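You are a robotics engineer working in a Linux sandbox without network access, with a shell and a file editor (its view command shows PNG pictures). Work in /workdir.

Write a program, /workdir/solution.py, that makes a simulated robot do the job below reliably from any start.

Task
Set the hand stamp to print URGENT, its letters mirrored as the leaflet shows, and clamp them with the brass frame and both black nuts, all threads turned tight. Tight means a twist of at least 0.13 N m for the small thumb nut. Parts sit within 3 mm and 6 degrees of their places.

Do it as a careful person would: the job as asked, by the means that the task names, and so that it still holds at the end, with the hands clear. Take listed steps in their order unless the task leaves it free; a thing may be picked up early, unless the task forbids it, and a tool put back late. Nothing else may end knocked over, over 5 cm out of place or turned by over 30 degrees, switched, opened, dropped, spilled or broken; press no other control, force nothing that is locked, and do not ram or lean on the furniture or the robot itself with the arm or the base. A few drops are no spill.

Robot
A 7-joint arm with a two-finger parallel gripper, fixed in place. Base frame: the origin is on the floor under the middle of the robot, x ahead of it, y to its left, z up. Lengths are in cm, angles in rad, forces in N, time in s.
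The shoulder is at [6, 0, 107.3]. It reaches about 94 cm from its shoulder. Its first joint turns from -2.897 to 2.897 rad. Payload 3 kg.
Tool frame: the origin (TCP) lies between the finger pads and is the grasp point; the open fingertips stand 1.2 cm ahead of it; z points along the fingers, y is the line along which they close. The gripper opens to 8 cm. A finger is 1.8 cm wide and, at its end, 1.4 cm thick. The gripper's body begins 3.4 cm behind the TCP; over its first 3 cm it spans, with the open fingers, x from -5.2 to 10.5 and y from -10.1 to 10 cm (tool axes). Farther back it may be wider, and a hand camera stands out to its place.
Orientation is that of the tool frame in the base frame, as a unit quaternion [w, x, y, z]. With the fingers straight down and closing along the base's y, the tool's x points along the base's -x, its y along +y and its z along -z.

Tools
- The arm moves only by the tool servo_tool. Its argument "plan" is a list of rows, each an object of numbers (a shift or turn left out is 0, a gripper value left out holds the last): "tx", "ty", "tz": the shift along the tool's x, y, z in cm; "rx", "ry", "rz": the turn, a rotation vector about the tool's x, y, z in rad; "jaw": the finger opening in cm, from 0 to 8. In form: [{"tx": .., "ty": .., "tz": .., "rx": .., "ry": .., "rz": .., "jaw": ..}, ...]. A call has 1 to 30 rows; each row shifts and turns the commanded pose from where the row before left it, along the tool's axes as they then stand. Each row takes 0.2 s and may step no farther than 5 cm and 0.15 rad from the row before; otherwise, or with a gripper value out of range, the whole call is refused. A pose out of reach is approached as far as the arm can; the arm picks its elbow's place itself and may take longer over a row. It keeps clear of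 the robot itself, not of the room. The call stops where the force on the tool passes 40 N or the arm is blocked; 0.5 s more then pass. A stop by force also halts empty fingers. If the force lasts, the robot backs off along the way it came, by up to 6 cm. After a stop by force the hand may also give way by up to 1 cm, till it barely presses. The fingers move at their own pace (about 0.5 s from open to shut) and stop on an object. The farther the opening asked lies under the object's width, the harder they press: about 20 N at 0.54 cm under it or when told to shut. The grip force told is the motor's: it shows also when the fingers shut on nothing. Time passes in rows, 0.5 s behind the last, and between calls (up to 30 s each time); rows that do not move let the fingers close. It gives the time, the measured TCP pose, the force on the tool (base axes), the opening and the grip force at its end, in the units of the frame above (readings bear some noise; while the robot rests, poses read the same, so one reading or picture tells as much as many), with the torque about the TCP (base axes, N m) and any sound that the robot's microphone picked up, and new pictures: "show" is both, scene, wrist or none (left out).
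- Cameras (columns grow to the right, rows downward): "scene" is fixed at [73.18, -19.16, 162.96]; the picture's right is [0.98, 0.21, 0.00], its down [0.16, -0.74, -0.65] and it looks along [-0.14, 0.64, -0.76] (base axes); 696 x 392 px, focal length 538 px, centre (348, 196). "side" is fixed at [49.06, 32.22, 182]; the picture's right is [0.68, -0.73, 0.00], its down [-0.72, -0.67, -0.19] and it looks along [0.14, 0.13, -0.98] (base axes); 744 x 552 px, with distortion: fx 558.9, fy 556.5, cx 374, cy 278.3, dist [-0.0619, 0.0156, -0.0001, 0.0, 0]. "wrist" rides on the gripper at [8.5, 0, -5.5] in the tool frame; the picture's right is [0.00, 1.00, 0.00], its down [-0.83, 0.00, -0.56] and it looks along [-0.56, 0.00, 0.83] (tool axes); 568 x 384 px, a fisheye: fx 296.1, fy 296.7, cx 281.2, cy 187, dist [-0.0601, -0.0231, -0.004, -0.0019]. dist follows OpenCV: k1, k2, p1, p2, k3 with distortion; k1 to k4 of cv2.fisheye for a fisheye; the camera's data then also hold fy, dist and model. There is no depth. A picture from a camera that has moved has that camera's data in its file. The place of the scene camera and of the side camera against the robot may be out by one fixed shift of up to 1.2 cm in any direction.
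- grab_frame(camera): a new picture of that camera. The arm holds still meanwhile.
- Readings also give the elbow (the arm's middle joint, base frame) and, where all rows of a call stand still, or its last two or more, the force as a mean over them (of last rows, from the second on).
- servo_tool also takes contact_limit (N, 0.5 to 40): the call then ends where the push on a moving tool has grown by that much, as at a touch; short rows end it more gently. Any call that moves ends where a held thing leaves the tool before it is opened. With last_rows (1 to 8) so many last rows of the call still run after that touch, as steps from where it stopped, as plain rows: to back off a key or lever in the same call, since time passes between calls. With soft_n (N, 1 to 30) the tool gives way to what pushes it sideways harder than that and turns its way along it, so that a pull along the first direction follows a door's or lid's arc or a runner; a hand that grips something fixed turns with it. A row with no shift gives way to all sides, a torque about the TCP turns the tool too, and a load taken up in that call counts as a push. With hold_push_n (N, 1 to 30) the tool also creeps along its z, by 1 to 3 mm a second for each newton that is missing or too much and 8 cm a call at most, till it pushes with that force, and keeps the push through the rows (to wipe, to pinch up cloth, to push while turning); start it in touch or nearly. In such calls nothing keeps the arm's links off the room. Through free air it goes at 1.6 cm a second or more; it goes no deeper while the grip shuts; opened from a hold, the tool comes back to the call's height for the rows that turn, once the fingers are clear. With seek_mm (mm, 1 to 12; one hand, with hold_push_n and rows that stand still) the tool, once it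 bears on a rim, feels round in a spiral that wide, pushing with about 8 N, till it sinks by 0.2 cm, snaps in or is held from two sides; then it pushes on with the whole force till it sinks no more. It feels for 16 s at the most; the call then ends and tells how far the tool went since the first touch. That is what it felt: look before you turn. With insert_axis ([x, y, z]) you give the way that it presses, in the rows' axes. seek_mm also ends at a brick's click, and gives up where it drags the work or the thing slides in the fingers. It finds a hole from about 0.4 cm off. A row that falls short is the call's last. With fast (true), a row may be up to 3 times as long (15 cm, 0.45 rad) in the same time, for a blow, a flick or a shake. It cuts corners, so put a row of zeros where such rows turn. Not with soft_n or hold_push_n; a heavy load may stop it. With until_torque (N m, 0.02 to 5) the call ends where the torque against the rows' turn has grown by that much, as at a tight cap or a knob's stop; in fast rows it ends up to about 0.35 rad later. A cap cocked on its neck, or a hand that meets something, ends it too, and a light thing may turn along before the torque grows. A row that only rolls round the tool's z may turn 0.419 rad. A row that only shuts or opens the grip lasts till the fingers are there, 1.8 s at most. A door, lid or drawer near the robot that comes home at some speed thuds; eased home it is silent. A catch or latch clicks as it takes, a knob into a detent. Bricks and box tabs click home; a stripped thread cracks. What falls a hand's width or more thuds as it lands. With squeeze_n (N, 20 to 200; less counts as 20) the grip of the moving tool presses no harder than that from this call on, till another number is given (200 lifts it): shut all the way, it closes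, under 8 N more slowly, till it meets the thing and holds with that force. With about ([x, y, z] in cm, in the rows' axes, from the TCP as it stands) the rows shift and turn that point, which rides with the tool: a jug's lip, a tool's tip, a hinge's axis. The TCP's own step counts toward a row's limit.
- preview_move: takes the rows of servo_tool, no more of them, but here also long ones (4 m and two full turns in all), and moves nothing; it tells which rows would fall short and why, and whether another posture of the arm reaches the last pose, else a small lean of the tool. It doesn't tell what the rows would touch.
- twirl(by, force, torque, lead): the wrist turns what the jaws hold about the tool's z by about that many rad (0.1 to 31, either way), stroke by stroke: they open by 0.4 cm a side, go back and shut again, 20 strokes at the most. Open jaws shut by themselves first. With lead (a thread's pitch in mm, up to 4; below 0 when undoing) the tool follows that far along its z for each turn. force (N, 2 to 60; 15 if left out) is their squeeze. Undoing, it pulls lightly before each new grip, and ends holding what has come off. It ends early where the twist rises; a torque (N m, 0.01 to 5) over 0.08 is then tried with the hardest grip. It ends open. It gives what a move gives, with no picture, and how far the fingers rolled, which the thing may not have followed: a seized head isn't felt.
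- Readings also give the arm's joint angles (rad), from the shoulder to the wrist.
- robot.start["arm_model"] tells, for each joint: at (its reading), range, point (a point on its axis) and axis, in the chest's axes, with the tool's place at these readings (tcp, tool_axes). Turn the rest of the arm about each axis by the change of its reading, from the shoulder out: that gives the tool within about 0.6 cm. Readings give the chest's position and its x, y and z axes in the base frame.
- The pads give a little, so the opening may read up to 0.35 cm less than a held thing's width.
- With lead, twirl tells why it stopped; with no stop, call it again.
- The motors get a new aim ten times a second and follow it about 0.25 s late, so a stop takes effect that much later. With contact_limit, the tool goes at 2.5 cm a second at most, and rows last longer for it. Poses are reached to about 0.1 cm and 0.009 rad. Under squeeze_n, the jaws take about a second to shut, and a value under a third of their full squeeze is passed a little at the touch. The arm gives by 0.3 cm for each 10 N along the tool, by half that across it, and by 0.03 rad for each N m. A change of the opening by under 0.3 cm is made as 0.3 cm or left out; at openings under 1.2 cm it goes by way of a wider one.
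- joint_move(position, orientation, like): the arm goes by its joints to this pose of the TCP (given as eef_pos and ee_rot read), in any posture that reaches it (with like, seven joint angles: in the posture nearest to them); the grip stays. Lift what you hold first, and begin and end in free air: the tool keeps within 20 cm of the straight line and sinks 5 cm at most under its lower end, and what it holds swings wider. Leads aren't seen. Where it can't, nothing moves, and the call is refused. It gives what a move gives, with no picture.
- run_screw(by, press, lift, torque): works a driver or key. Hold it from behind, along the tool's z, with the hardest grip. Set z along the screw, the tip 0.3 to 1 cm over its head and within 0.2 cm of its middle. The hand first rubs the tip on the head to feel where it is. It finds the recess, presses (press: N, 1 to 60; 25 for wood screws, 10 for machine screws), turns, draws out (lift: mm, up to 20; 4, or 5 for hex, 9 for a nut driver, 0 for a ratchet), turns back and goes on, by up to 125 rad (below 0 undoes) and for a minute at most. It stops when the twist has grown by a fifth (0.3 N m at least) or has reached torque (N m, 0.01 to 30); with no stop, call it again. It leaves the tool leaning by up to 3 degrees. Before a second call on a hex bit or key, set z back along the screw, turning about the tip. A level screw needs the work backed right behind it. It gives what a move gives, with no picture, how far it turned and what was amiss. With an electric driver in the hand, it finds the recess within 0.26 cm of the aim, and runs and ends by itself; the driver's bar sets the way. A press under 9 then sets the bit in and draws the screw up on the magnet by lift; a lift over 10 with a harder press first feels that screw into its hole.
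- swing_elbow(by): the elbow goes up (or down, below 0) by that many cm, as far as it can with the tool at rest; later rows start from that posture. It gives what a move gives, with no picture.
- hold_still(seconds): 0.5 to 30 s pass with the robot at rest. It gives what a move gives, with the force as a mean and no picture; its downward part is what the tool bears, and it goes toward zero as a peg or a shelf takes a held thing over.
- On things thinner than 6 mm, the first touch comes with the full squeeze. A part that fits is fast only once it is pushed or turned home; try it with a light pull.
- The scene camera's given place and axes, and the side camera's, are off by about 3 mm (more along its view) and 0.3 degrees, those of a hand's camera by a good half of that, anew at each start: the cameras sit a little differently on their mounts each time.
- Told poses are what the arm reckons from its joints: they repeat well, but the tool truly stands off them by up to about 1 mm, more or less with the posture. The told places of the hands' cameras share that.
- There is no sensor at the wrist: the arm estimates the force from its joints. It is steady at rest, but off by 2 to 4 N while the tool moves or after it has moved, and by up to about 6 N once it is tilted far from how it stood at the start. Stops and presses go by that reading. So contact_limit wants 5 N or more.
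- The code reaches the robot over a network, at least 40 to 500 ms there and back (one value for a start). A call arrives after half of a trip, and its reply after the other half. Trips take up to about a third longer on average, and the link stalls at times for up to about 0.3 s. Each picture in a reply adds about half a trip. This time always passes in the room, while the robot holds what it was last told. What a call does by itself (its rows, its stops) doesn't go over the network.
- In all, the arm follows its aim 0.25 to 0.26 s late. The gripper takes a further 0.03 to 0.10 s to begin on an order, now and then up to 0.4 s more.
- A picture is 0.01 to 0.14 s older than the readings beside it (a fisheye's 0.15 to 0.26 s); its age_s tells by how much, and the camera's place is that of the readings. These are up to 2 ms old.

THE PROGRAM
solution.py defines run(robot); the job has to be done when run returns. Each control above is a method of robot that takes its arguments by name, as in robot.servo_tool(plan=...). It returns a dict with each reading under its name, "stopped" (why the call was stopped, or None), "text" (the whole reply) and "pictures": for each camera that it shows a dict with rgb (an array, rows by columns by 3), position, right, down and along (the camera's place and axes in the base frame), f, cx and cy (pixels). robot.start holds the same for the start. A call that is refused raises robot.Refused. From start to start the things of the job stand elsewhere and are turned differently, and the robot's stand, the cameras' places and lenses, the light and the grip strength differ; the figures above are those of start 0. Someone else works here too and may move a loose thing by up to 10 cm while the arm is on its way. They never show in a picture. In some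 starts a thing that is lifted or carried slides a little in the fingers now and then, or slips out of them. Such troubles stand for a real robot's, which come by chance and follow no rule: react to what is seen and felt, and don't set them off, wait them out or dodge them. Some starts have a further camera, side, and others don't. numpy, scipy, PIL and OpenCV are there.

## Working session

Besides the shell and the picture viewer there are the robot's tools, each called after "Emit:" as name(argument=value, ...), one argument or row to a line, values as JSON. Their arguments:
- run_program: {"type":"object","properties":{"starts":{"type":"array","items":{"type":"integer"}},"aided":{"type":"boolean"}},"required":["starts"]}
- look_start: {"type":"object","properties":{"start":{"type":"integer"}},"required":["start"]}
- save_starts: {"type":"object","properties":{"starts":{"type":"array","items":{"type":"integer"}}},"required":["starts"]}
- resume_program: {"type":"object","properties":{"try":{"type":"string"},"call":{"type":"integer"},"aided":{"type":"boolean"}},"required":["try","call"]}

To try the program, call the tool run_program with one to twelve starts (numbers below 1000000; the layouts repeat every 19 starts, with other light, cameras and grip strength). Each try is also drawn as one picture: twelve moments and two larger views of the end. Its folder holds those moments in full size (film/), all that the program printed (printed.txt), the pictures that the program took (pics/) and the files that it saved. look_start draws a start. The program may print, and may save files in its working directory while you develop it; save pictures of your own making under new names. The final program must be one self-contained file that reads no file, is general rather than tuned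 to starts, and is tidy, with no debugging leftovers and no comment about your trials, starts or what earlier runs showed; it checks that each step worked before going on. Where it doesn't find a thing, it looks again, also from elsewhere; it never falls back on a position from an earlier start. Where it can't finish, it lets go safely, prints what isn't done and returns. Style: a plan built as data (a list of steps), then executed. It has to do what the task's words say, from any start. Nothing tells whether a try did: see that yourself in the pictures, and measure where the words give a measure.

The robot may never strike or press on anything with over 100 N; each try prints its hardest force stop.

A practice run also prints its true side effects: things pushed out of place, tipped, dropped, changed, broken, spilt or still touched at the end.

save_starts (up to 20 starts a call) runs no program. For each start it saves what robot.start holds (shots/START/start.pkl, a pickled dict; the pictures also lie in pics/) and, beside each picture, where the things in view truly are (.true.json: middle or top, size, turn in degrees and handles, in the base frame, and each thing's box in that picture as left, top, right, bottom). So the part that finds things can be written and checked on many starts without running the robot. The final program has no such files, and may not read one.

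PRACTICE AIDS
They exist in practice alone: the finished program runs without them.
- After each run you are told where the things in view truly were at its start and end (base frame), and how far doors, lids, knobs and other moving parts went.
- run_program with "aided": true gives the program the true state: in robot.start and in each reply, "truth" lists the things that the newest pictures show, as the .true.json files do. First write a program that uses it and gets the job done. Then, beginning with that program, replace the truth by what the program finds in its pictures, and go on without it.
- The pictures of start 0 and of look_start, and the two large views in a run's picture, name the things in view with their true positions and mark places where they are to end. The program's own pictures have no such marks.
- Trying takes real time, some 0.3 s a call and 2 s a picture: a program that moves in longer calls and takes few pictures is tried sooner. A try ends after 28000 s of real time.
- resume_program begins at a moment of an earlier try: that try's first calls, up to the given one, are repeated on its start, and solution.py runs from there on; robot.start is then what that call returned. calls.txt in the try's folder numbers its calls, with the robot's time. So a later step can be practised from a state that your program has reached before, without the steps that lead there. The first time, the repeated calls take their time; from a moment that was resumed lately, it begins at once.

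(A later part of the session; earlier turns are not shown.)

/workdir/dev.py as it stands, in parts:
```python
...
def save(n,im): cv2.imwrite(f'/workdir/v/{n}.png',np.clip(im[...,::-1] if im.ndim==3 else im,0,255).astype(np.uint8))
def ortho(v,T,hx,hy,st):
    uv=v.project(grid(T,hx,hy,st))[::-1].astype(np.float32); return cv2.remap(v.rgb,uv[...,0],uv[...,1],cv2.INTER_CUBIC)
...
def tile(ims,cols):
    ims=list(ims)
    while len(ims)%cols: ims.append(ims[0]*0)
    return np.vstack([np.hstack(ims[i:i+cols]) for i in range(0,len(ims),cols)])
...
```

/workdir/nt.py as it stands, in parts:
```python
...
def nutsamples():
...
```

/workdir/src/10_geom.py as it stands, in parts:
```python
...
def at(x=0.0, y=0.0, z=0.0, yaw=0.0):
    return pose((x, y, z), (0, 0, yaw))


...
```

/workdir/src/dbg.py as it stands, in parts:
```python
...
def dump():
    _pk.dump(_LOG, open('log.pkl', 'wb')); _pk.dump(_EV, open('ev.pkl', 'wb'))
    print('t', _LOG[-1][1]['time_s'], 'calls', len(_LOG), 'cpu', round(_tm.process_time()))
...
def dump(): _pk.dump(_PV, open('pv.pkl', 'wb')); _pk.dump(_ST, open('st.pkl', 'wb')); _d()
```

```bash
cd /workdir && cat src/40_find.py src/50_bench.py
```

```text
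# ---------------------------------------------------------------- finding things

STENCIL_YAWS = np.arange(0, 360, 6) * DEG


def patches(mask, least):
    """The pixels (x, y) of each connected patch of a mask."""
    labels, _ = ndimage.label(mask, np.ones((3, 3)))
    for k, (rows, cols) in enumerate(ndimage.find_objects(labels), 1):
        y, x = np.nonzero(labels[rows, cols] == k)
        if len(x) >= least:
            yield np.c_[x + cols.start, y + rows.start]


def spots(view, mask, z, radii, reach):
    """The middles of the mask's patches that have one of these radii on the level plane at z."""
    for pixels in patches(mask, 12):
        middle, radius = cv2.minEnclosingCircle(np.float32(view.on_plane(pixels, z)[:, :2]))
        point = np.array([*middle, z])
        ray = view.place - point
        near = np.linalg.norm(ray) < min(reach, 2 * ray[2])
        if near and radii[0] < radius < radii[1] and view.sees(grid(pose(point), 0.8, 0.8, 0.8)).all():
            yield point


def find_bars(view, tone, sign, z, span, window, count):
    """Likely poses of an 18.6 x 3.6 face at height z, with a window in it or none."""
    step = 0.3
    points = grid(at(*view.on_plane(view.centre - (0, 60), z)), span, span, step)
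    image, seen = sign * view.sample(tone, view.project(points)), view.sees(points)
    image[~seen] = np.median(image[seen])
    yaws, scores = np.arange(0, 180, 4) * DEG, []
    for yaw in yaws:
        x, y, _ = np.abs(np.moveaxis(grid(at(yaw=-yaw), 11, 11, step), 2, 0))
        face = (x < 9.3) & (y < 1.8) & ~(window & (x < 5.3) & (y < 0.9))
        round_it = (x < 10.5) & (y < 2.8) & ~face
        scores.append(cv2.filter2D(image, -1, face / face.sum() - round_it / round_it.sum()))
    best, which = np.max(scores, 0), np.argmax(scores, 0)
    for _ in range(count):
        cell = np.unravel_index(np.argmax(best), best.shape)
        yield at(*points[cell], yaws[which[cell]])
        best[np.linalg.norm(points - points[cell], axis=-1) < 6] = -np.inf


def find_holder(view):
    """The holder's pose, or None."""
    guesses = find_bars(view, 'wood', -1, TABLE + HOLDER_HEIGHT, 50, False, 4)
    fits = [fit([HOLDER_FACE], T, [view], FLAT, (8, 5, 3, 2)) for T in guesses]
    T, share = max(fits, key=lambda f: f[1])
    if share < 0.5:
        return None
    return T if T[:3, 1] @ (T[:3, 3] - SHOULDER) > 0 else T @ at(yaw=np.pi)


def find_frame(view, floor=TABLE):
    """The brass frame's pose, if it lies at a height or a little above."""
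    for T in find_bars(view, 'brass', 1, floor + 1.5, 30, True, 2):
        T, share = fit(FRAME.outlines, T @ at(z=-0.4), [view], (1, 1, 1, 0.03, 0.05, 0.1), (10, 6, 3, 2))
        ends = put(T, [(x, y, 0.4) for x, y in rectangle(9.3, 1.8)])
        if share > 0.5 and view.sees(ends).sum() >= 3 and -0.6 < T[2, 3] - floor < 3:
            yield FRAME, T
            return


def find_nuts(view, floor=TABLE, spread=NUT.spread):
    """The poses of the nuts that lie flat at a height."""
    wood, grey = view.tone('wood'), view.tone('grey')
    dark = wood < np.median(wood) - 28 if floor == TABLE else (grey < 0.7 * np.median(grey)) & (wood < 12)
    for point in spots(view, dark, floor + NUT_HEIGHT, (0.8, 1.7), 34):
        T, share = fit(NUT.outlines, at(*point[:2], floor), [view], spread)
        if share > NUT.least_share:
            yield NUT, T


def normalised(rows):
    rows = rows - rows.mean(-1, keepdims=True)
    return rows / (np.linalg.norm(rows, axis=-1, keepdims=True) + 1e-9)


@functools.cache
def stencils(kind):
    """A block's letter at each turn, as small pictures."""
    mask = cv2.GaussianBlur(np.float32(kind.outlines[0].mask), (0, 0), 10)
    pictures = []
    for yaw in STENCIL_YAWS:
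        x, y, _ = np.int32(np.moveaxis(grid(at(yaw=-yaw), 1.2, 1.2, 0.1), 2, 0) * 100 + 200).clip(0, 399)
        pictures.append(mask[y, x].ravel())
    return normalised(np.array(pictures))


def read_letter(view, point):
    """How well, by which block and in which pose the red shape at a point is matched."""
    image = view.sample('red', view.project(grid(pose(point), 1.7, 1.7, 0.1)))
    windows = normalised(np.lib.stride_tricks.sliding_window_view(image, (25, 25)).reshape(11, 11, -1))
    scores = np.array([windows @ stencils(kind).T for kind in KINDS.values()])
    which, row, col, k = np.unravel_index(np.argmax(scores), scores.shape)
    return scores.max(), list(KINDS.values())[which], pose(point) @ at((col - 5) * 0.1, (row - 5) * 0.1, -2.35, STENCIL_YAWS[k])


def find_letters(view, floor=TABLE, spread=FLAT):
    """The kinds and poses of the blocks that stand upright at a height."""
    red = view.tone('red')
    for point in spots(view, red > np.median(red) + 25, floor + 2.35, (0.6, 1.5), 28):
        score, kind, T = read_letter(view, point)
        if score > (0.8 if spread is FLAT else 0.7):
            T, share = fit(kind.outlines, T, [view], spread, (4, 3, 2, 2))
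            if share > kind.least_share:
                yield kind, T


def likeness(view, kind, points):
    """How much more like a part than like the table the points look: up to 1, and down to -1 for red."""
    uv, seen = view.project(points), view.sees(points)
    if seen.sum() < 50:
        return np.zeros(seen.shape, np.float32)
    wood, pale = (tone - np.median(tone[seen]) for tone in (view.sample('wood', uv), view.sample('pale', uv)))
    return np.float32(seen * (np.clip(-wood / 40, 0, 1) if kind is NUT else np.clip(pale / 12, -1, 1) * (wood > -40)))


def silhouette(kind, T, eye, points):
    """What likeness would give for a fallen part at a pose."""
    hidden = [box.hides(eye, 2 * points - eye) for box in kind.boxes(T)]
    if kind.upright is NUT:
        return np.float32(np.any(hidden, 0))
    body = hidden[0] | hidden[1]
    faces_eye = kind.boxes(T)[2].local(eye)[2] > 0
    return np.float32(np.where(hidden[2] & (faces_eye | ~body), -0.6, body))


def match_fallen(view, kinds, point, yaws):
    """How well, by which way of lying and in which pose a fallen part explains what is seen over a point."""
    middle = point + (0, 0, 1.1)
    x, y, z = view.place - middle
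    points = grid(at(*middle, np.arctan2(y, x)) @ pose(turn=(0, np.arctan2(np.hypot(x, y), z), 0)), 3.0, 3.0, 0.1)
    image = cv2.GaussianBlur(likeness(view, kinds[0].upright, points), (0, 0), 0.8)
    matches = []
    for kind, yaw in itertools.product(kinds, yaws):
        stencil = cv2.GaussianBlur(silhouette(kind, at(*point, yaw), view.place, points[8:-8, 8:-8]), (0, 0), 0.8)
        _, score, _, (col, row) = cv2.minMaxLoc(cv2.matchTemplate(image, stencil, cv2.TM_CCOEFF_NORMED))
        matches.append((score, kind, yaw, points[row + 22, col + 22]))
    score, kind, yaw, seen = max(matches, key=lambda match: match[0])
    return score, kind, at(*view.on_plane(view.project(seen), middle[2])[:2], point[2], yaw)


# ---------------------------------------------------------------- the bench

CELL = 0.4
HAND_SKIN = np.vstack([box.skin(3) for box in HAND + STALK])
STAND_SKIN = np.vstack([box.skin(0.5) for box in STAND])


def leaflet_box(foot, width=LEAFLET_WIDTH):
    """The leaflet with the room behind it, from the middle of its foot."""
    return Box((-width / 2, width / 2), (0, 10), (-5, LEAFLET_HEIGHT), foot @ pose(turn=(-LEAFLET_LEAN, 0, 0)))


class Bench:
    """What the pictures have shown of the table and the things on it."""

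    def __init__(self, holder):
        self.holder = holder
        self.parts = []
        self.map_frame = holder @ at(0, -6, -HOLDER_HEIGHT)
        self.cells = grid(self.map_frame, 46, 32, CELL)
        self.wood, self.paper = np.zeros((2, *self.cells.shape[:2]))
        self.leaflet = leaflet_box(holder @ at(0, 4, -HOLDER_HEIGHT), 70)
        self.clutter = np.zeros((0, 3))
        self.heading = 0.0      # of the part that was last set down

    def local(self, T):
        return inv(self.holder) @ T

    def on_table(self, x, y):
        return self.holder @ at(x, y, -HOLDER_HEIGHT)

    def boxes(self, parts):
        return [box for part in parts for box in part.kind.boxes(part.pose)]

    def loose(self, kind):
        return [part for part in self.parts if not part.fitted and kind in (part.kind, part.kind.upright)]

    def fitted(self):
        return [part for part in self.parts if part.fitted]

    def forget(self, part):
        self.parts = [other for other in self.parts if other is not part]

    def past_stand(self, view):
        return view.behind([box.moved(self.holder) for box in STAND] + self.boxes(self.fitted()))

    def chart(self, view):
        """Adds what a view shows of bare wood, clutter and the leaflet."""
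        view = self.past_stand(view)
        seen = view.sees(self.cells) & (np.linalg.norm(self.cells - view.place, axis=-1) < 2.2 * (view.place[2] - TABLE))
        x, y, _ = np.moveaxis(put(inv(self.holder), self.cells), 2, 0)
        front = seen & (np.abs(x) < 24) & (np.abs(y + 14) < 14)
        if front.sum() < 500:
            return
        wood, red = (ndimage.uniform_filter(view.sample(tone, view.project(self.cells)), 2) for tone in ('wood', 'red'))
        wood, red = wood - np.median(wood[front]), red - np.median(red[front])
        self.wood += seen & (np.abs(wood) < 14) & (np.abs(red) < 9)
        self.paper += seen & (wood < -22)
        unknown = ndimage.binary_opening(self.wood == 0, np.ones((6, 6))) & (np.abs(x) > 15) & (y > -29) & (y < 4)
        self.clutter = self.cells[::2, ::2][unknown[::2, ::2]] + (0, 0, 6.5)
        self.place_leaflet((np.abs(x) < 22) & (y > 2))

    def place_leaflet(self, allowed):
        """Looks for the line where the leaflet's paper meets the wood."""
        evidence = (self.paper - self.wood) / np.maximum(self.paper + self.wood, 1)
        best = 0.35
        for yaw in np.arange(-30, 31, 1.5) * DEG:
            x, y, _ = np.moveaxis(grid(at(yaw=-yaw), 24, 14, CELL), 2, 0)
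            strip = (np.abs(x) < LEAFLET_WIDTH / 2 + 2) & (np.abs(y) < 1.6)
            paper = strip & (np.abs(x) < LEAFLET_WIDTH / 2) & (y > 0)
            score = allowed * cv2.filter2D(evidence, -1, (2.0 * paper - strip) / strip.sum(), borderType=cv2.BORDER_CONSTANT)
            if score.max() > best:
                best = score.max()
                self.leaflet = leaflet_box(at(*self.cells.reshape(-1, 3)[score.argmax()], yaw_of(self.map_frame) + yaw))

    def scan(self, view, with_frame=True):
        """Notes the loose parts that a view shows on the table."""
        view = self.past_stand(view).behind([self.leaflet])
        for kind, T in [*find_letters(view), *find_nuts(view), *(find_frame(view) if with_frame else ())]:
            distance = np.linalg.norm(view.place - T[:3, 3])
            known = [part for part in self.loose(kind) if kind is not NUT or apart(part.pose, T) < 1.5]
            if not known:
                self.parts.append(Part(kind, T, seen_from=distance))
            elif distance < known[0].seen_from or apart(known[0].pose, T) > 0.8:
                known[0].kind, known[0].pose, known[0].seen_from = kind, T, distance

    def scan_holder(self, view, kind):
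        """Notes a part of a kind that lies astray on the holder."""
        for floor in self.holder[2, 3] + np.array([0, 1.4]):
            found = (find_frame(view, floor) if kind is FRAME else
                     find_nuts(view, floor, (1, 1, 1, 0, 0, 0)) if kind is NUT else find_letters(view, floor, FREE))
            for other, T in found:
                over_holder = (np.abs(self.local(T)[:3, 3]) < (10, 2.6, 2.5)).all()
                if other is kind and over_holder and all(apart(T, part.pose) > 1 for part in self.parts if part.kind is kind):
                    if kind is NUT:
                        T = level(T, min(self.holder[2, 3] + np.array(NUT_LEVELS), key=lambda z: abs(z - T[2, 3])))
                    self.parts.append(Part(kind, T))
                    return

    def past_all(self, view, skip=()):
        """A view without the places that the known things cover."""
        boxes = self.boxes(part for part in self.parts if part not in skip and part.kind is not FRAME_REST)
        return self.past_stand(view).behind([self.leaflet] + [box.grown(0.15) for box in boxes])

    def strangers(self, view, kind):
        """Points of the table where an unknown thing lies that looks somewhat like a fallen part of a kind."""
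        view, points = self.past_all(view), self.cells + (0, 0, 1.1)
        near = np.linalg.norm(points - view.place, axis=-1) < 1.7 * (view.place[2] - TABLE)
        near &= ndimage.binary_closing(self.wood > 0, np.ones((10, 10)))
        like = np.zeros(near.shape)
        like[near] = likeness(view, kind, points[near])
        blobs = [blob for blob in patches(ndimage.uniform_filter(like, 3) > 0.6, 3) if len(blob) < 90]
        matches = [match_fallen(view, fallen_kinds(kind), self.cells[blob[:, 1], blob[:, 0]].mean(0), STENCIL_YAWS[::3])
                   for blob in sorted(blobs, key=len, reverse=True)[:12]]
        return [T[:3, 3] for score, _, T in sorted(matches, key=lambda match: -match[0]) if score > 0.5]

    def scan_fallen(self, view, kind, point):
        """Notes a part of a kind that has fallen over at a point; a nut's top is taken to face as it was set down."""
        yaws = self.heading + STENCIL_YAWS[:30] - np.pi / 2 if kind is NUT else STENCIL_YAWS
        score, lying, T = match_fallen(self.past_all(view), fallen_kinds(kind), point, yaws)
        if score > (0.85 if kind is NUT else 0.68):
            self.parts.append(Part(lying, T, seen_from=np.inf))

    def obstacles(self, skip=()):
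        return np.vstack([put(self.holder, STAND_SKIN)]
                         + [put(part.pose, part.kind.skin) for part in self.parts if part not in skip])

    def clearance(self, T, gap, points, cargo=()):
        """How far the hand at a pose, with what it carries, stays from the points, the leaflet and the table."""
        skin = put(T, HAND_SKIN)
        least = min(self.leaflet.distance(skin).min() - 0.7, skin[:, 2].min() - TABLE - 0.3)
        points = (points - T[:3, 3]) @ T[:3, :3]
        for box in HAND + STALK + fingers(gap) + list(cargo):
            near = points[(np.abs(points - box.T[:3, 3]) < np.abs(box.T[:3, :3]) @ box.half + 1.5).all(1)]
            least = min(least, box.distance(near).min(initial=1.5))
        return least

    def allows(self, T, gap, skip=(), margin=0.25):
        return within_reach(T) and self.clearance(T, gap, self.obstacles(skip)) > margin

    def overhang(self, T):
        """A price for the hand's reaching over clutter of unknown height."""
        points = put(inv(T), self.clutter)
        return min(3.0, 0.15 * sum((box.distance(points) < 0.7).sum() for box in HAND + STALK))

    def is_free(self, kind, T):
        """Whether a part at this pose would stand on bare wood, with room round it."""
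        x, y, _ = put(inv(self.map_frame) @ T, kind.skin[::7]).T
        bare = ndimage.distance_transform_edt(self.wood > 0) * CELL
        room = ndimage.map_coordinates(bare, [y / CELL + len(bare) // 2, x / CELL + bare.shape[1] // 2], order=0)
        others = self.obstacles()
        return room.min() > 1.5 and min(box.distance(others).min() for box in kind.boxes(T)) > 2.5

    def ways(self, A, B, gap, cargo):
        """Clear ways from one tool pose to another, the lowest first."""
        points = np.vstack([self.obstacles(), self.clutter])

        def forward(T, depth):
            """The pose drawn in front of the holder."""
            return self.holder @ at(y=min(0, -depth - self.local(T)[1, 3])) @ self.local(T)

        def clear(P, Q):
            upright = np.allclose(P[:2], Q[:2], atol=1e-6) and np.allclose(P[:3, :3], Q[:3, :3], atol=1e-6)
            return upright or all(stretch(T) < 71 and self.clearance(T, gap, points, cargo) > 0.3
                                  for T in between(P, Q, 1.5, 0.15))

        for height, depth in itertools.product((6, 8, 11, 15, 20, 26), (-20, 9, 17, 25)):
            ends = [raised(T, max(0, TABLE + height - T[2, 3])) for T in (A, B)]
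            inner = [forward(T, depth) for T in ends]
            if cargo and depth > 0:
                inner[1:] = [raised(inner[1], TABLE + height - inner[1][2, 3]), inner[1]]
            elif cargo and abs(ends[1][2, 3] - ends[0][2, 3]) > 3:
                continue
            way = [A]
            for T in (ends[0], *inner, ends[1], B):
                if not np.allclose(T, way[-1], atol=0.02):
                    way.append(T)
            if all(clear(P, Q) for P, Q in zip(way, way[1:])):
                yield way[1:] or [B]
```

```bash
cd /workdir && cat src/60_hand.py
```

```text
# ---------------------------------------------------------------- looking, taking and carrying

HOVER = 3.2
# Places to look at, in the holder's frame: first in front of it, then farther out.
NEAR_PLACES = ((-15, -6), (-14, -21), (14, -21), (15, -6))
FAR_PLACES = ((0, -13), (0, -25), (-28, -22), (-26, -8), (-20, 4), (0, 6), (20, 4), (26, -14))


class Worker:
    """Finds parts on the bench, takes them and carries them."""

    def __init__(self, robot):
        self.robot = robot
        self.arm = Arm(robot)
        self.mount = None
        self.bench = None
        self.part = None        # what the hand holds,
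        self.grip = None        # in which grip,
        self.held = None        # its pose in the tool frame,
        self.looked = None      # and the pose that its picture gave when it was taken
        self.lost_at = None     # where a part last left the hand

    def look(self):
        picture, T = self.arm.picture(), self.arm.pose
        return View(picture, T @ self.mount, [box.moved(T) for box in fingers(self.arm.gap) + HAND[:1]])

    def way_to(self, goal, jaw=None, then=()):
        """A clear way to a tool pose that the arm can follow, or None."""
        cargo = self.part.kind.boxes(self.held) if self.part else []
        ways = self.bench.ways(self.arm.aim, goal, max(self.arm.gap, jaw or 0), cargo)
        return next((way for way in itertools.islice(ways, 5) if self.arm.reaches(*way, *then)), None)

    def move(self, *poses, **options):
        """Moves through poses; anything that stops the arm is trouble."""
        if not self.arm.move(*poses, **options):
            raise Trouble(self.arm.reply['stopped'] or 'a pose was out of reach')

    def travel(self, goal, jaw=None):
        way = self.way_to(goal, jaw)
        if way is None:
            raise Trouble('there is no clear way')
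        self.move(*way, jaw=jaw, step=2.5 if self.part else 4)

    def look_at(self, point, distance=21, leans=(20, 0, 35), yaws=(90, 0, 180, 270, 45, 135, 225)):
        """A view of a point from the handiest pose that can be reached, or None."""
        poses = []
        for lean, yaw in itertools.product(leans, yaws):
            T = at(yaw=yaw_of(self.bench.holder) + yaw * DEG) @ pose(turn=(0, lean * DEG, 0)) @ DOWN
            T[:3, 3] = point - put(T @ MOUNT, distance * np.array([0, -0.25, 0.97]))
            poses.append((leans.index(lean) + 0.4 * abs(twist_of(T) - twist_of(self.arm.aim)), T))
        for _, T in sorted(poses, key=lambda entry: entry[0]):
            if self.bench.allows(T, 8, margin=1) and (way := self.way_to(T, 8)):
                self.move(*way, jaw=8)
                return self.look()
        return None

    def survey(self, point, distance=21):
        """Looks at a point and notes what lies on the table about it; returns the view, or None."""
        if view := self.look_at(point, distance):
            self.bench.chart(view)
            self.bench.scan(view)
        return view

    def search(self, kind, point):
        """Looks about a point for a part, be it upright, fallen over or astray on the holder."""
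        bench, view = self.bench, self.survey(point)
        if view and not bench.loose(kind):
            bench.scan_holder(view, kind)
        for spot in bench.strangers(view, kind)[:3] if view and kind is not FRAME else ():
            if not bench.loose(kind) and (close := self.look_at(spot, 15)):
                bench.scan(close, with_frame=False)
                if not bench.loose(kind):
                    bench.scan_fallen(close, kind, spot)

    def locate(self, kind):
        """A loose part of a kind, looked for all over the bench if none is known."""
        bench = self.bench
        places = [bench.on_table(*place)[:3, 3] for place in NEAR_PLACES] + [bench.holder[:3, 3]]
        places += [bench.on_table(*place)[:3, 3] for place in FAR_PLACES]
        if self.lost_at is not None:
            places = [self.lost_at] + sorted(places, key=lambda point: np.linalg.norm((point - self.lost_at)[:2]))
        for point in places:
            if not bench.loose(kind):
                self.search(kind, point)
        if not bench.loose(kind):
            raise Trouble(f'the {kind.name} is not to be seen')
        return min(bench.loose(kind), key=lambda part: apart(part.pose, self.arm.pose))

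    def lose(self, part):
        """Notes that a part is no longer known to lie anywhere, and that it would be looked for below the hand."""
        x, y, _ = self.bench.local(self.arm.pose)[:3, 3]
        self.lost_at = np.r_[self.arm.pose[:2, 3], TABLE + HOLDER_HEIGHT * (abs(x) < 11 and abs(y) < 3.5)]
        self.bench.forget(part)
        self.part = None

    def tool_for(self, P, grip):
        """The tool pose for a grip on a part at P, with the fingertips kept off the table."""
        T = grip.turned(P) @ grip.tool
        tips = put(T, [(x, y, TIP) for x, y in rectangle(0.9, grip.width / 2 + 1.4)])
        return raised(T, max(0, TABLE + 0.1 - tips[:, 2].min()))

    def holds_for(self, kind, P, grips, skip=()):
        """The grips that the hand has room for on a part at P, each with the pose to take the part in."""
        for grip in sorted(grips, key=lambda grip: grip.cost):
            for turn in kind.turns:
                T = self.tool_for(P @ at(yaw=turn), grip)
                if within_reach(raised(T, HOVER)) and self.bench.allows(T, grip.opening, skip):
                    yield grip, P @ at(yaw=turn), T

    def best_holds(self, part, grips, home=None):
        def cost(hold):
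            grip, _, T = hold
            turning = abs(twist_of(T) - twist_of(self.arm.aim if home is None else home @ grip.tool))
            return grip.cost + self.bench.overhang(T) + 0.15 * turning

        return sorted(self.holds_for(part.kind, part.pose, grips, [part]), key=cost)

    def approach(self, grip, T):
        """Goes to hover over a grip, if the arm can get there and down to it."""
        way = self.way_to(raised(T, HOVER), grip.opening, then=[T])
        if way:
            self.move(*way, jaw=grip.opening)
        return bool(way)

    def take(self, part, grip, P):
        """From the hover, looks again and grips the part; false if it no longer lies there."""
        kind, view, seen = part.kind, self.look(), P
        self.bench.scan(view, with_frame=False)
        if kind.outlines:
            seen, share = fit(kind.outlines, P, [self.bench.past_stand(view)], kind.spread, (10, 6, 3, 2, 2))
            if share < kind.least_share or apart(seen, P) > 0.8:
                if apart(part.pose, P) < 0.8:
                    self.lose(part)
                return False
        if part.kind is not kind:
            return False
        part.pose = seen
        T = self.tool_for(seen, grip)
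        if not self.bench.allows(T, grip.opening, [part], margin=0.1):
            return False
        self.lose(part)
        self.move(T, contact_limit=12)
        self.arm.jaws(0)
        if not -0.5 < self.arm.gap - grip.width < (1.5 if any(grip.skew) or kind.upright else 0.3):
            raise Trouble(f'the grip on the {kind.name} closed to {self.arm.gap} cm')
        if kind is FRAME and abs(seen[2, 3] - TABLE - 1.4) < 0.4:
            self.bench.parts.append(Part(FRAME_REST, seen))
        self.part, self.grip = part, grip
        self.held = inv(self.arm.pose) @ grip.turned(seen)
        self.held[1, 3] = inv(grip.tool)[1, 3]
        self.looked = self.fit_held(self.look(), self.held) if not any(grip.skew) else None
        self.move(raised(self.arm.aim, 2), step=0.7)
        return True

    def fit_held(self, view, guess):
        """The held part's pose in the tool frame as a picture shows it, or None."""
        kind = self.part.kind
        along = (0.05, 0.03, 0.3, 0.005, 0.04, 0.005)
        spread = along if abs(guess[1, 1]) > 0.7 else np.array(along)[[1, 0, 2, 4, 3, 5]]
        T, share = fit(kind.outlines, self.arm.pose @ guess, [view], spread, (14, 8, 4, 2, 2))
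        return inv(self.arm.pose) @ T if share > 0.8 * kind.least_share else None

    def check_held(self, view):
        """Takes up how the part has slid in the fingers since it was taken."""
        if self.arm.gap < self.grip.width - 0.6:
            raise Trouble(f'the {self.part.kind.name} left the hand')
        now = self.fit_held(view, self.held if self.looked is None else self.looked)
        if now is not None and self.looked is not None:
            self.held, self.looked = now @ inv(self.looked) @ self.held, now

    def place(self, P, **options):
        """Brings the held part closely to a pose."""
        return self.arm.settle(P @ inv(self.held), **options)

    def lower(self, by, step=0.12):
        """Lowers the hand gently, until it touches at the latest."""
        return self.arm.move(raised(self.arm.aim, -by), step=step, contact_limit=8)

    def release(self, lift=2.6):
        """Opens the fingers a little and lifts the hand off; returns the part."""
        part, self.part = self.part, None
        part.pose = self.arm.pose @ self.held
        self.arm.jaws(self.arm.gap + 0.9)
        self.move(raised(self.arm.aim, lift), step=0.9)
        return part

    def free_poses(self, kind, near):
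        """Poses at which a part can be set on the table, the nearest to a point first."""
        places = [self.bench.on_table(x, y) for x in range(-18, 19, 3) for y in range(-25, -10, 2)]
        middle = self.bench.on_table(0, -16)
        for place in sorted(places, key=lambda T: np.linalg.norm(T[:3, 3] - near) + 0.5 * apart(T, middle)):
            for yaw in np.arange(0, 360, 30) * DEG:
                if self.bench.is_free(kind, place @ at(yaw=yaw)):
                    yield place @ at(yaw=yaw)

    def set_down(self, P):
        """Sets the held part on the table at a pose; returns the part."""
        self.travel(raised(P, HOVER) @ inv(self.held))
        self.check_held(self.look())
        self.move(raised(P, 0.7) @ inv(self.held))
        self.lower(0.65)
        part = self.release()
        part.pose, self.bench.heading = P, yaw_of(P)
        self.bench.parts.append(part)
        return part

    def put_away(self, tipped=0.0):
        """Sets the held part down at the nearest free place, tipped back by an angle; returns the part."""
        kind, turn = self.part.kind, pose(turn=(0, -tipped, 0))
        turn = raised(turn, -put(turn, kind.skin)[:, 2].min())
        places = (P @ turn for P in self.free_poses(kind, self.arm.pose[:3, 3]))
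        places = (P for P in places if self.is_easy(P @ inv(self.held))
                  and self.bench.allows(P @ inv(self.held), self.grip.opening) and not self.bench.overhang(P @ inv(self.held)))
        for P in sorted(itertools.islice(places, 12), key=lambda P: abs(twist_of(P @ inv(self.held)) - twist_of(self.arm.aim))):
            if self.way_to(raised(P, HOVER) @ inv(self.held), then=[P @ inv(self.held)]):
                return self.set_down(P)
        raise Trouble(f'there is no free place for the {kind.name}')

    def stand_up(self):
        """Tips the fallen part in the hand so far that it drops onto its foot when it is let go."""
        self.lose(self.put_away(TIPPING))

    def shift(self, part, grips):
        """Moves a part to a free place where one of the grips can take it."""
        kind, skip = part.kind, [part]
        self.bench.forget(part)
        places = (P for P in self.free_poses(kind, part.pose[:3, 3])
                  if any(self.bench.overhang(T) == 0 and self.is_easy(T) for _, _, T in self.holds_for(kind, P, grips)))
        places = list(itertools.islice(places, 16))
        self.bench.parts.append(part)
        for grip, P, T in self.best_holds(part, kind.rough_grips):
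            fitting = [Q for Q in places if self.is_easy(Q @ grip.tool) and self.bench.allows(Q @ grip.tool, grip.opening, skip)]
            if fitting and self.approach(grip, T):
                if self.take(part, grip, P):
                    self.set_down(min(fitting, key=lambda Q: abs(twist_of(Q @ grip.tool) - twist_of(T))))
                return
        raise Trouble(f'the hand has no room at the {kind.name}')

    def is_easy(self, T):
        """Whether a tool pose is well inside the arm's reach, turned either way."""
        return 36 < stretch(T) < 68 and all(within_reach(at(*T[:3, 3], yaw) @ at(*-T[:3, 3]) @ T) for yaw in (-0.3, 0.3))

    def fetch(self, kind, home):
        """Takes a part in a grip with which it can be fitted at its home."""
        grips = [grip for grip in kind.grips
                 if all(self.bench.allows(raised(home, z) @ grip.tool, grip.opening, self.bench.fitted(), 0.1)
                        for z in (0.3 if grip.across else 1.0, HOVER))]
        if not grips:
            raise Trouble(f'the place of the {kind.name} is out of reach')
        for _ in range(8):
            part = self.locate(kind)
            wanted = part.tipping_grips or grips
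            holds = self.best_holds(part, wanted, home if wanted is grips else None)
            hold = next((hold for hold in holds[:8] if self.approach(hold[0], hold[2])), None)
            if hold is None:
                self.shift(part, wanted)
            elif self.take(part, *hold[:2]):
                if wanted is grips:
                    return
                self.stand_up()
        raise Trouble(f'the {kind.name} could not be taken')

    def let_go(self):
        """After trouble: empties the hand without dropping anything and lifts it clear."""
        if self.part:
            self.arm.jaws(0)
        if self.part and self.arm.gap > 1:
            self.arm.move(raised(self.arm.aim, 2), step=0.7)
            self.put_away()
        elif self.part:
            self.lose(self.part)
            self.survey(self.lost_at)
        else:
            if self.arm.reply['grasp_force'] > 5:
                self.arm.jaws(self.arm.gap + 0.6)
            self.arm.move(raised(self.arm.aim, np.clip(TABLE + 18 - self.arm.aim[2, 3], 0, HOVER)), step=0.9)
```

```bash
cd /workdir && cat src/70_job.py src/90_run.py; cat dev.py ev.py mkres.py mkfresh.py nt.py ed.py
```

```text
# ---------------------------------------------------------------- the job

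NUT_OPEN, NUT_SHUT = 2.6, 1.75
THREAD_TURNS = 6.3
TIGHT = 0.13


class Job(Worker):
    """The steps of setting the stamp."""

    def calibrate(self):
        """Finds how the hand camera sits."""
        self.mount = find_mount(self.robot.start['pictures']['wrist'])
        for yaw in (0.0, 0.4, -0.8, 1.2):
            if self.mount is not None:
                return
            self.move(self.arm.aim @ at(yaw=yaw), jaw=8)
            self.mount = find_mount(self.arm.picture())
        if self.mount is None:
            self.mount = MOUNT

    def find_stamp(self):
        """Looks for the holder from high above, beginning where the scene camera points."""
        camera = self.robot.start['pictures']['scene']
        place, along = np.array(camera['position']), np.array(camera['along'])
        ahead = bearing(place + along * (TABLE - place[2]) / along[2])
        for turn, reach in ((0, 62), (-20, 62), (20, 62), (40, 55), (-40, 55), (0, 70), (0, 48)):
            self.move(at(*SHOULDER[:2], TABLE + 30, ahead + turn * DEG) @ at(reach) @ DOWN)
            overview = self.look()
            if (holder := find_holder(overview)) is None:
                continue
            self.bench = Bench(holder)
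            self.bench.chart(overview)
            view = self.look_at(put(holder, (0, -2, 0)), 20, leans=(0, 20), yaws=(90, 0, 180, 270))
            if view and self.refit_holder(view, (1, 1, 0, 0, 0, 0.1), (10, 5, 3, 2)):
                self.bench.chart(view)
                self.bench.scan(view)
                return
        raise Trouble('the holder is not to be seen')

    def find_parts(self):
        for place in NEAR_PLACES:
            self.survey(self.bench.on_table(*place)[:3, 3])

    def refit_holder(self, view, spread=(0.2, 0.2, 0, 0, 0, 0.01), reaches=(6, 3, 2, 2)):
        """Follows the holder, which has some play in its stand; tells whether it was seen."""
        carried = self.part.kind.boxes(self.arm.pose @ self.held) if self.part else []
        T, share = fit([HOLDER_FACE], self.bench.holder, [view.behind(self.bench.boxes(self.bench.parts) + carried)], spread, reaches)
        if share > 0.5:
            for part in self.bench.fitted():
                part.pose = T @ self.bench.local(part.pose)
            self.bench.holder = T
        return share > 0.5

    def on_holder(self, P):
        return self.bench.holder @ P

    def find_placed(self, kind, home, view, heights):
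        """The pose, in the holder's frame, of a part that was let go at its home, or None."""
        view = view.behind(self.bench.boxes(self.bench.parts) if kind is not NUT else [])
        spread = (0.3, 0.15, 0.3, 0.03, 0.03, 0.03) if kind is not NUT else (0.1, 0.1, 0.3, 0, 0, 0)
        fits = [fit(kind.outlines, self.on_holder(raised(home, z)), [view], spread, (10, 5, 3, 2)) for z in heights]
        T, share = max(fits, key=lambda f: f[1])
        return self.bench.local(T) if share > kind.least_share else None

    def confirm(self, part, home, heights):
        """Checks that a part that was let go sits at its home; it is first looked for at these heights over it."""
        P = self.find_placed(part.kind, home, self.look(), heights)
        if P is None and (view := self.look_at(self.on_holder(home)[:3, 3], 15)):
            P = self.find_placed(part.kind, home, view, heights)
        if P is None:
            self.lost_at = self.on_holder(home)[:3, 3]
            raise Trouble(f'the {part.kind.name} is not at its place')
        miss = inv(home) @ P
        part.fitted = abs(miss[2, 3]) < 0.28 and abs(miss[1, 3]) < 0.3 and tilt_of(miss) < 7 * DEG
        part.upside_down = part.kind is NUT and miss[2, 3] < -0.28
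        part.pose = self.on_holder(level(P, FRAME_THICKNESS) if part.upside_down else P)
        self.bench.parts.append(part)
        if part.upside_down:
            raise Trouble('the nut slides down its stud, so it is upside down')
        if not part.fitted:
            raise Trouble(f'the {part.kind.name} has not dropped into place')

    def set_letter(self, letter):
        """Closes up the row with the next block and sets that block in behind it."""
        home = home_of(letter)
        final = at(-0.05 if letter == WORD[-1] else -0.25) @ home
        above = at(z=CHANNEL_DEPTH + 0.3)
        self.fetch(KINDS[letter], self.on_holder(home))
        self.travel(self.on_holder(home @ at(-0.6, 0, HOVER)) @ inv(self.held))
        view = self.look()
        self.check_held(view)
        self.refit_holder(view)
        if letter != WORD[0]:
            self.move(self.on_holder(home @ above @ at(-0.6)) @ inv(self.held), contact_limit=10)
            self.arm.move(self.on_holder(home @ above @ at(0.06)) @ inv(self.held), step=0.12)
        self.place(self.on_holder(final @ above), step=0.5)
        self.lower(1.05 if self.grip.across else 0.08)
        self.confirm(self.release(), final, (0, 0.8))

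    def set_frame(self):
        """Lays the frame over the letters and studs."""
        self.fetch(FRAME, self.bench.holder)
        self.travel(self.on_holder(at(0, -5, 2.6)) @ inv(self.held))
        view = self.look()
        self.check_held(view)
        self.refit_holder(view)
        self.move(self.on_holder(at(0, 0, 2.6)) @ inv(self.held), step=1.5)
        self.check_held(self.look())
        if self.grip.across:
            self.place(self.on_holder(at(z=1.9)), step=0.5)
            self.lower(1.45)
        else:
            # A finger reaches into the window, so that end stays up while the other goes over its stud.
            end = -np.sign(self.grip.tool[0, 3]) * CHANNEL_END
            self.place(self.on_holder(at(end, 0, 1.75) @ pose(turn=(0, np.sign(end) * 5.5 * DEG, 0)) @ at(-end)), step=0.5)
            self.lower(0.8)
        self.confirm(self.release(3.2), np.eye(4), (0, 1.2))

    def follow_frame(self, view):
        """Follows the holder by the frame that covers it."""
        carried = NUT.boxes(self.arm.pose @ self.held) if self.part else []
        view = view.behind(self.bench.boxes(part for part in self.bench.parts if part.kind is not FRAME) + carried)
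        T, share = fit(FRAME.outlines, self.bench.holder, [view], (0.15, 0.15, 0, 0, 0, 0.008), (6, 3, 2, 2))
        if share > FRAME.least_share:
            self.bench.holder = T

    def set_nut(self, side):
        """Sets a nut on the tip of a stud."""
        home = at(side * STUD_X, 0, NUT_LEVELS[1])
        self.fetch(NUT, self.on_holder(home))
        self.travel(self.on_holder(raised(home, 1.9)) @ inv(self.held))
        view = self.look()
        self.check_held(view)
        self.follow_frame(view)
        self.place(self.on_holder(raised(home, 0.55)), step=0.5)
        self.lower(0.7, step=0.08)
        self.confirm(self.release(2), home, (0, -0.45))

    def stroke_for(self, side):
        """The tool poses, a row apart, of the longest clockwise stroke round a stud that there is room for."""
        yaws = np.arange(300, -61, -5)
        for lean, tips, least, row in ((0, 0.25, 55, 22), (45, 0.45, 30, 8.5)):
            def tool(yaw):
                return self.on_holder(pinch((side * STUD_X, 0, FRAME_THICKNESS + tips + 0.75), 0.75, yaw, lean))

            def free(yaw):
                between_letters = lean == 0 and abs(yaw % 180 - 90) < 50
                wound_up = abs(twist_of(tool(yaw)) - yaw_of(self.bench.holder) - yaw * DEG) > 1
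                return (not between_letters and not wound_up and within_reach(raised(tool(yaw), 2))
                        and self.bench.allows(tool(yaw), NUT_OPEN, self.bench.fitted(), 0.1))

            longest = max((list(run) for ok, run in itertools.groupby(yaws, free) if ok), key=len, default=[0])
            span = min(longest[0] - longest[-1], 85)
            if span >= least:
                middle = (longest[0] + longest[-1]) / 2
                return [tool(yaw) for yaw in np.linspace(middle + span / 2, middle - span / 2, int(np.ceil(span / row)) + 1)]
        raise Trouble('the hand has no room to turn the nut')

    def feel_at(self, T):
        """The fingers' opening and the twist about the upright, read at a tool pose."""
        if not self.arm.follow([T]):
            raise Trouble(self.arm.reply['stopped'] or 'a stroke was out of reach')
        return self.arm.gap, self.arm.reply['ft_torque'][2]

    def twist_borne(self, stroke):
        """The twist that the nut bears in the hardest grip, or None while it still follows the fingers.

        A nut that stands still spreads the pads as they climb over one of its corners."""
        steps = [T for A, B in zip(stroke, stroke[1:]) for T in between(A, B, turn=0.11)][-9:]
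        idle = np.mean([self.feel_at(T)[1] for T in steps[::-1]])
        self.arm.jaws(0)
        gaps, twists = np.transpose([self.feel_at(T) for T in steps])
        self.arm.jaws(NUT_OPEN)
        rise = gaps - np.minimum.accumulate(gaps)
        climb = np.argmax(rise > rise.max() / 3)
        return twists[climb - 1:climb + 1].mean() - idle if rise.max() > 0.045 else None

    def nut_on(self, side):
        nuts = [part for part in self.bench.fitted() if part.kind is NUT]
        return next((nut for nut in nuts if side * self.bench.local(nut.pose)[0, 3] > 0), None)

    def tighten_nut(self, side):
        """Turns the nut down its stud, stroke by stroke, until it is tight."""
        if not self.nut_on(side):
            self.set_nut(side)
        nut = self.nut_on(side)
        stroke = self.stroke_for(side)
        # The open fingers pass the end letter only where they close across the holder.
        entry = int(np.argmax([abs(self.bench.local(T)[1, 1]) for T in stroke]))
        self.travel(raised(stroke[entry], 2), jaw=NUT_OPEN + 0.3)
        before = self.bench.holder
        self.follow_frame(self.look())
        stroke = [self.bench.holder @ inv(before) @ T for T in stroke]
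        self.move(stroke[entry], contact_limit=10)
        self.arm.follow([NUT_OPEN, *stroke[entry:]])
        cycle = [*stroke[::-1], stroke[0], NUT_SHUT, *stroke[1:], stroke[-1], NUT_OPEN]
        count = max(1, 30 // len(cycle))
        twists = []
        while len(twists) < (3 if twists and np.mean(twists) > TIGHT else 6) and nut.turns < 3 * THREAD_TURNS:
            if nut.turns > THREAD_TURNS + 3 and not twists:
                nut.fitted, nut.turns = False, 0.0
                raise Trouble('the nut has not caught its thread')
            if not self.arm.follow(cycle * count):
                raise Trouble(self.arm.reply['stopped'] or 'a stroke was out of reach')
            self.arm.take_up_drift()
            nut.turns += count * (twist_of(stroke[0]) - twist_of(stroke[-1])) / (2 * np.pi)
            if nut.turns > THREAD_TURNS and (twist := self.twist_borne(stroke)) is not None:
                twists.append(twist)
        print(f'The nut stands still in the hardest grip and bears about {np.mean(twists):.2f} N m.')
        self.move(raised(self.arm.aim, 2), step=0.9)
        seat = at(side * STUD_X, 0, FRAME_THICKNESS)
        P = self.find_placed(NUT, seat, self.look(), (0, 0.4))
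        if P is not None and P[2, 3] > FRAME_THICKNESS + 0.3:
            nut.turns = THREAD_TURNS - 3
            raise Trouble('the nut stands too high')
        nut.pose = self.on_holder(seat)

    def inspect(self):
        """Checks from above that every part is still at its place."""
        view = self.look_at(self.bench.holder[:3, 3], 17)
        if view is None:
            raise Trouble('the stamp cannot be looked at')
        self.follow_frame(view)
        homes = [(KINDS[letter], home_of(letter)) for letter in WORD] + [(FRAME, np.eye(4))]
        homes += [(NUT, at(side * STUD_X, 0, FRAME_THICKNESS)) for side in (-1, 1)]
        for kind, home in homes:
            T, share = fit(kind.outlines, self.on_holder(home), [view], kind.spread)
            if share < 0.7 * kind.least_share or apart(level(self.bench.local(T), 0), level(home, 0)) > 0.3:
                raise Trouble(f'the {kind.name} is not seen at its place')

    def withdraw(self):
        """Leaves the hand open and well above the bench."""
        if self.part:
            self.arm.move(raised(self.arm.aim, TABLE - self.arm.aim[2, 3]), step=0.3, contact_limit=8)
            self.release()
        self.arm.move(raised(self.arm.aim, max(0, TABLE + 20 - self.arm.aim[2, 3])))


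PLAN = [
    ('calibrate the hand camera', Job.calibrate),
    ('find the stamp', Job.find_stamp),
    ('find the parts', Job.find_parts),
    *[(f'set the letter {letter}', Job.set_letter, letter) for letter in WORD],
    ('lay on the brass frame', Job.set_frame),
    ('set on the right nut', Job.set_nut, 1),
    ('tighten the right nut', Job.tighten_nut, 1),
    ('set on the left nut', Job.set_nut, -1),
    ('tighten the left nut', Job.tighten_nut, -1),
    ('inspect the stamp', Job.inspect),
]
ATTEMPTS = 5


def attempt(job, name, action, *arguments):
    """Runs an action once; tells whether it went well."""
    try:
        action(job, *arguments)
        return True
    except (Trouble, job.robot.Refused) as trouble:
        print(f'{name}: {trouble}')
        return False


def carry_out(job, name, action, *arguments):
    for _ in range(ATTEMPTS):
        if attempt(job, name, action, *arguments):
            return True
        if not any(attempt(job, 'let go', Job.let_go) for _ in range(3)):
            break
    return False


def run(robot):
    job = Job(robot)
    left = list(itertools.dropwhile(lambda step: carry_out(job, *step), PLAN))
    attempt(job, 'withdraw', Job.withdraw)
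    print('Not done: ' + ', '.join(step[0] for step in left) if left else 'The stamp is set to URGENT and clamped.')
import pickle,glob,sys
exec(''.join(open(f).read() for f in sorted(glob.glob('/workdir/src/[0-9]*.py'))))
np.set_printoptions(precision=3,suppress=True,linewidth=170,sign=' ',floatmode='fixed')
def load(run): return pickle.load(open(glob.glob(f'/workdir/runs/{run:03d}_*/log.pkl')[0],'rb'))
def start(s): return pickle.load(open(f'/workdir/shots/{s}/start.pkl','rb'))
def tool(r): return pose(r['eef_pos'], Rotation.from_quat(np.roll(r['ee_rot'], -1)).as_rotvec())
def view(r,mount=MOUNT):
    T=tool(r); return View(r['pictures']['wrist'],T@mount,[b.moved(T) for b in fingers(r['finger_gap'])+HAND[:1]])
def save(n,im): cv2.imwrite(f'/workdir/v/{n}.png',np.clip(im[...,::-1] if im.ndim==3 else im,0,255).astype(np.uint8))
def ortho(v,T,hx,hy,st):
    uv=v.project(grid(T,hx,hy,st))[::-1].astype(np.float32); return cv2.remap(v.rgb,uv[...,0],uv[...,1],cv2.INTER_CUBIC)
def six(T): return np.r_[T[:3,3],turn_of(T)/DEG]
def tile(ims,cols):
    ims=list(ims)
    while len(ims)%cols: ims.append(ims[0]*0)
    return np.vstack([np.hstack(ims[i:i+cols]) for i in range(0,len(ims),cols)])
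def logs(run): return {int(p.split('start')[1].split('/')[0]):pickle.load(open(p,'rb')) for p in sorted(glob.glob(f'/workdir/runs/{run:03d}_*/log.pkl'))}
def truth(L):
    o={}
    for t,r in L:
        for th in r.get('truth',[]):
            if 'yaw' in th and 'centre' in th: o[th['name']+(str(round(th['centre'][0]))if 'nut' in th['name'] else '')]=at(*th['centre'],th['yaw']*DEG)
    return o
import pickle,glob,sys
run=int(sys.argv[1]); st=sys.argv[2] if len(sys.argv)>2 else '*'; pat=sys.argv[3:]
for p in sorted(glob.glob(f'/workdir/runs/{run:03d}_start{st}/ev.pkl')):
    print('==',p.split('/')[-2]); last=None
    for i,t,tag,*a in pickle.load(open(p,'rb')):
        if pat and not any(q in tag or q==a[0] for q in pat): continue
        if tag!=last: print('#',tag); last=tag
        print(i,round(t),*[str(x).replace(', ',' ') for x in a if not hasattr(x,'shape') or not x.shape])
import pickle,sys,zlib,base64
run,st,name=int(sys.argv[1]),sys.argv[2],sys.argv[3]; n=int(sys.argv[4]) if len(sys.argv)>4 else 99
S=[s for s in pickle.load(open(f'runs/{run:03d}_start{st}/st.pkl','rb')) if name in s[0]][0]
open('res.py','w').write(f'''
import zlib, base64
_k = [s[0] for s in PLAN].index({S[0]!r})
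PLAN = [('restore', restore, _pk.loads(zlib.decompress(base64.b64decode({base64.b64encode(zlib.compress(pickle.dumps(S[2])))!r}))))] + PLAN[_k:_k+{n}]
''')
print(f'{run:03d}_start{st}',S[1])
from dev import *
run,s=int(sys.argv[1]),int(sys.argv[2]); L=logs(run)[s]; p=L[0][1]['pictures']; m=find_mount(p['wrist'])
open('res.py','w').write(f'''
def _cal(job):
    job.mount = np.array({m.tolist()}); job.robot.start['pictures']['scene'] = dict(position={list(map(float,p['scene']['position']))}, along={list(map(float,p['scene']['along']))})
PLAN[0] = ('cal', _cal)
''')
from dev import *
import collections
def nutsamples():
    M={s:find_mount(logs(r)[s][0][1]['pictures']['wrist']) for r,s in ((21,44),(21,48),(28,22),(28,24),(28,27),(28,31),(21,70),(20,38),(20,45))}
    out=[]
    for run in (20,21,22,25,28,29,31):
        for s,L in logs(run).items():
            if s not in M: continue
            for i,(t,r) in enumerate(L):
                if not r.get('pictures') or 'wrist' not in r['pictures'] or i==0: continue
                v=view(r,M[s])
                for th in r.get('truth',[]):
                    if 'nut' in th['name'] and 'centre' in th and th['centre'][2]>70 and th['tilt'] in (0,180):
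                        c=np.array(th['centre']); ray=v.place-c; d=np.linalg.norm(ray)
                        held=np.linalg.norm(c-r['eef_pos'])<1.8 and r['grasp_force']>5
                        if (held or v.sees(grid(pose(c),1.2,1.2,1.2)).all()) and d<min(30,1.9*ray[2]):
                            cat=('held' if held else 'table' if c[2]<75 else 'tip' if c[2]>83.4 else 'tight')+(' near' if d<16 else ' far')+(' top' if d<1.15*ray[2] else ' obl')
                            out.append((cat,v,c))
    return out
if __name__=='__main__':
    S=nutsamples()
    hole=Outline([circle(0.27, count=12)], NUT_HEIGHT, 'blue', -1)
    V={'old':NUT.outlines,'wall':[Outline([circle(1.07)],1,'wood',-1,wall=1.0)],'wall+hole':[Outline([circle(1.07)],1,'wood',-1,wall=1.0),hole]}
    for name,o in V.items():
        R=collections.defaultdict(list)
        for cat,v,c in S:
            P=at(*c[:2],c[2]-0.5); sp=(1,1,0,0,0,0) if 'table' in cat or 'held' in cat else (0.1,0.1,0.3,0,0,0)
            T,sh=fit(o,P@at(0.08,-0.05),[v],sp,(6,3,2,2)); e=T[:3,3]-P[:3,3]; u=(v.place-c)[:2]; u/=np.linalg.norm(u)
            R[cat].append((sh,e[:2]@u,np.cross(np.r_[u,0],e)[2],e[2]))
        print(name)
        for cat in sorted(R):
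            a=np.array(R[cat]); print(f'  {cat:16}{len(a):4} share',np.percentile(a[:,0],[5,50]).round(2),'mean',a[:,1:].mean(0).round(2),'sd',a[:,1:].std(0).round(2))
def sub(f,a,b):
    import glob
    f=glob.glob(f'/workdir/src/{f}*')[0]; s=open(f).read(); assert s.count(a)==1,(f,s.count(a),a); open(f,'w').write(s.replace(a,b))
def cut(f,a,b,new):
    """replace from a up to (not including) b"""
    import glob
    f=glob.glob(f'/workdir/src/{f}*')[0]; s=open(f).read(); i=s.index(a); j=s.index(b,i) if b else len(s); open(f,'w').write(s[:i]+new+s[j:])
```

```bash
cd /workdir && cat > t.py <<'E'
from nt import *
S=nutsamples()
pickle.dump([(cat,v.rgb.astype('u1'),v.focal,v.centre,v.lens,v.eye,v.blockers,c) for cat,v,c in S],open('nuts.pkl','wb')) if 0 else None
import random
R=collections.defaultdict(list)
for s in S: R[s[0]].append(s)
print({k:len(v) for k,v in R.items()})
ims=[]
for k in sorted(R):
    if 'held' in k: continue
    L=R[k]; idx=np.linspace(0,len(L)-1,8).astype(int)
    for i in idx:
        cat,v,c=L[i]
        im=ortho(v,at(*c[:2],c[2]+0.5),2.2,2.2,0.03).copy()
        cv2.putText(im,cat,(2,12),0,0.4,(255,255,0),1)
        ims.append(im)
save('n',tile(ims,8))
E
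python3 t.py
```

```text
{'table far top': 67, 'table far obl': 89, 'table near top': 28, 'table near obl': 27, 'held near top': 11, 'tip near top': 10, 'tight near top': 7, 'held near obl': 24, 'tip near obl': 13, 'tight near obl': 6, 'tight far top': 6, 'tight far obl': 7}
```

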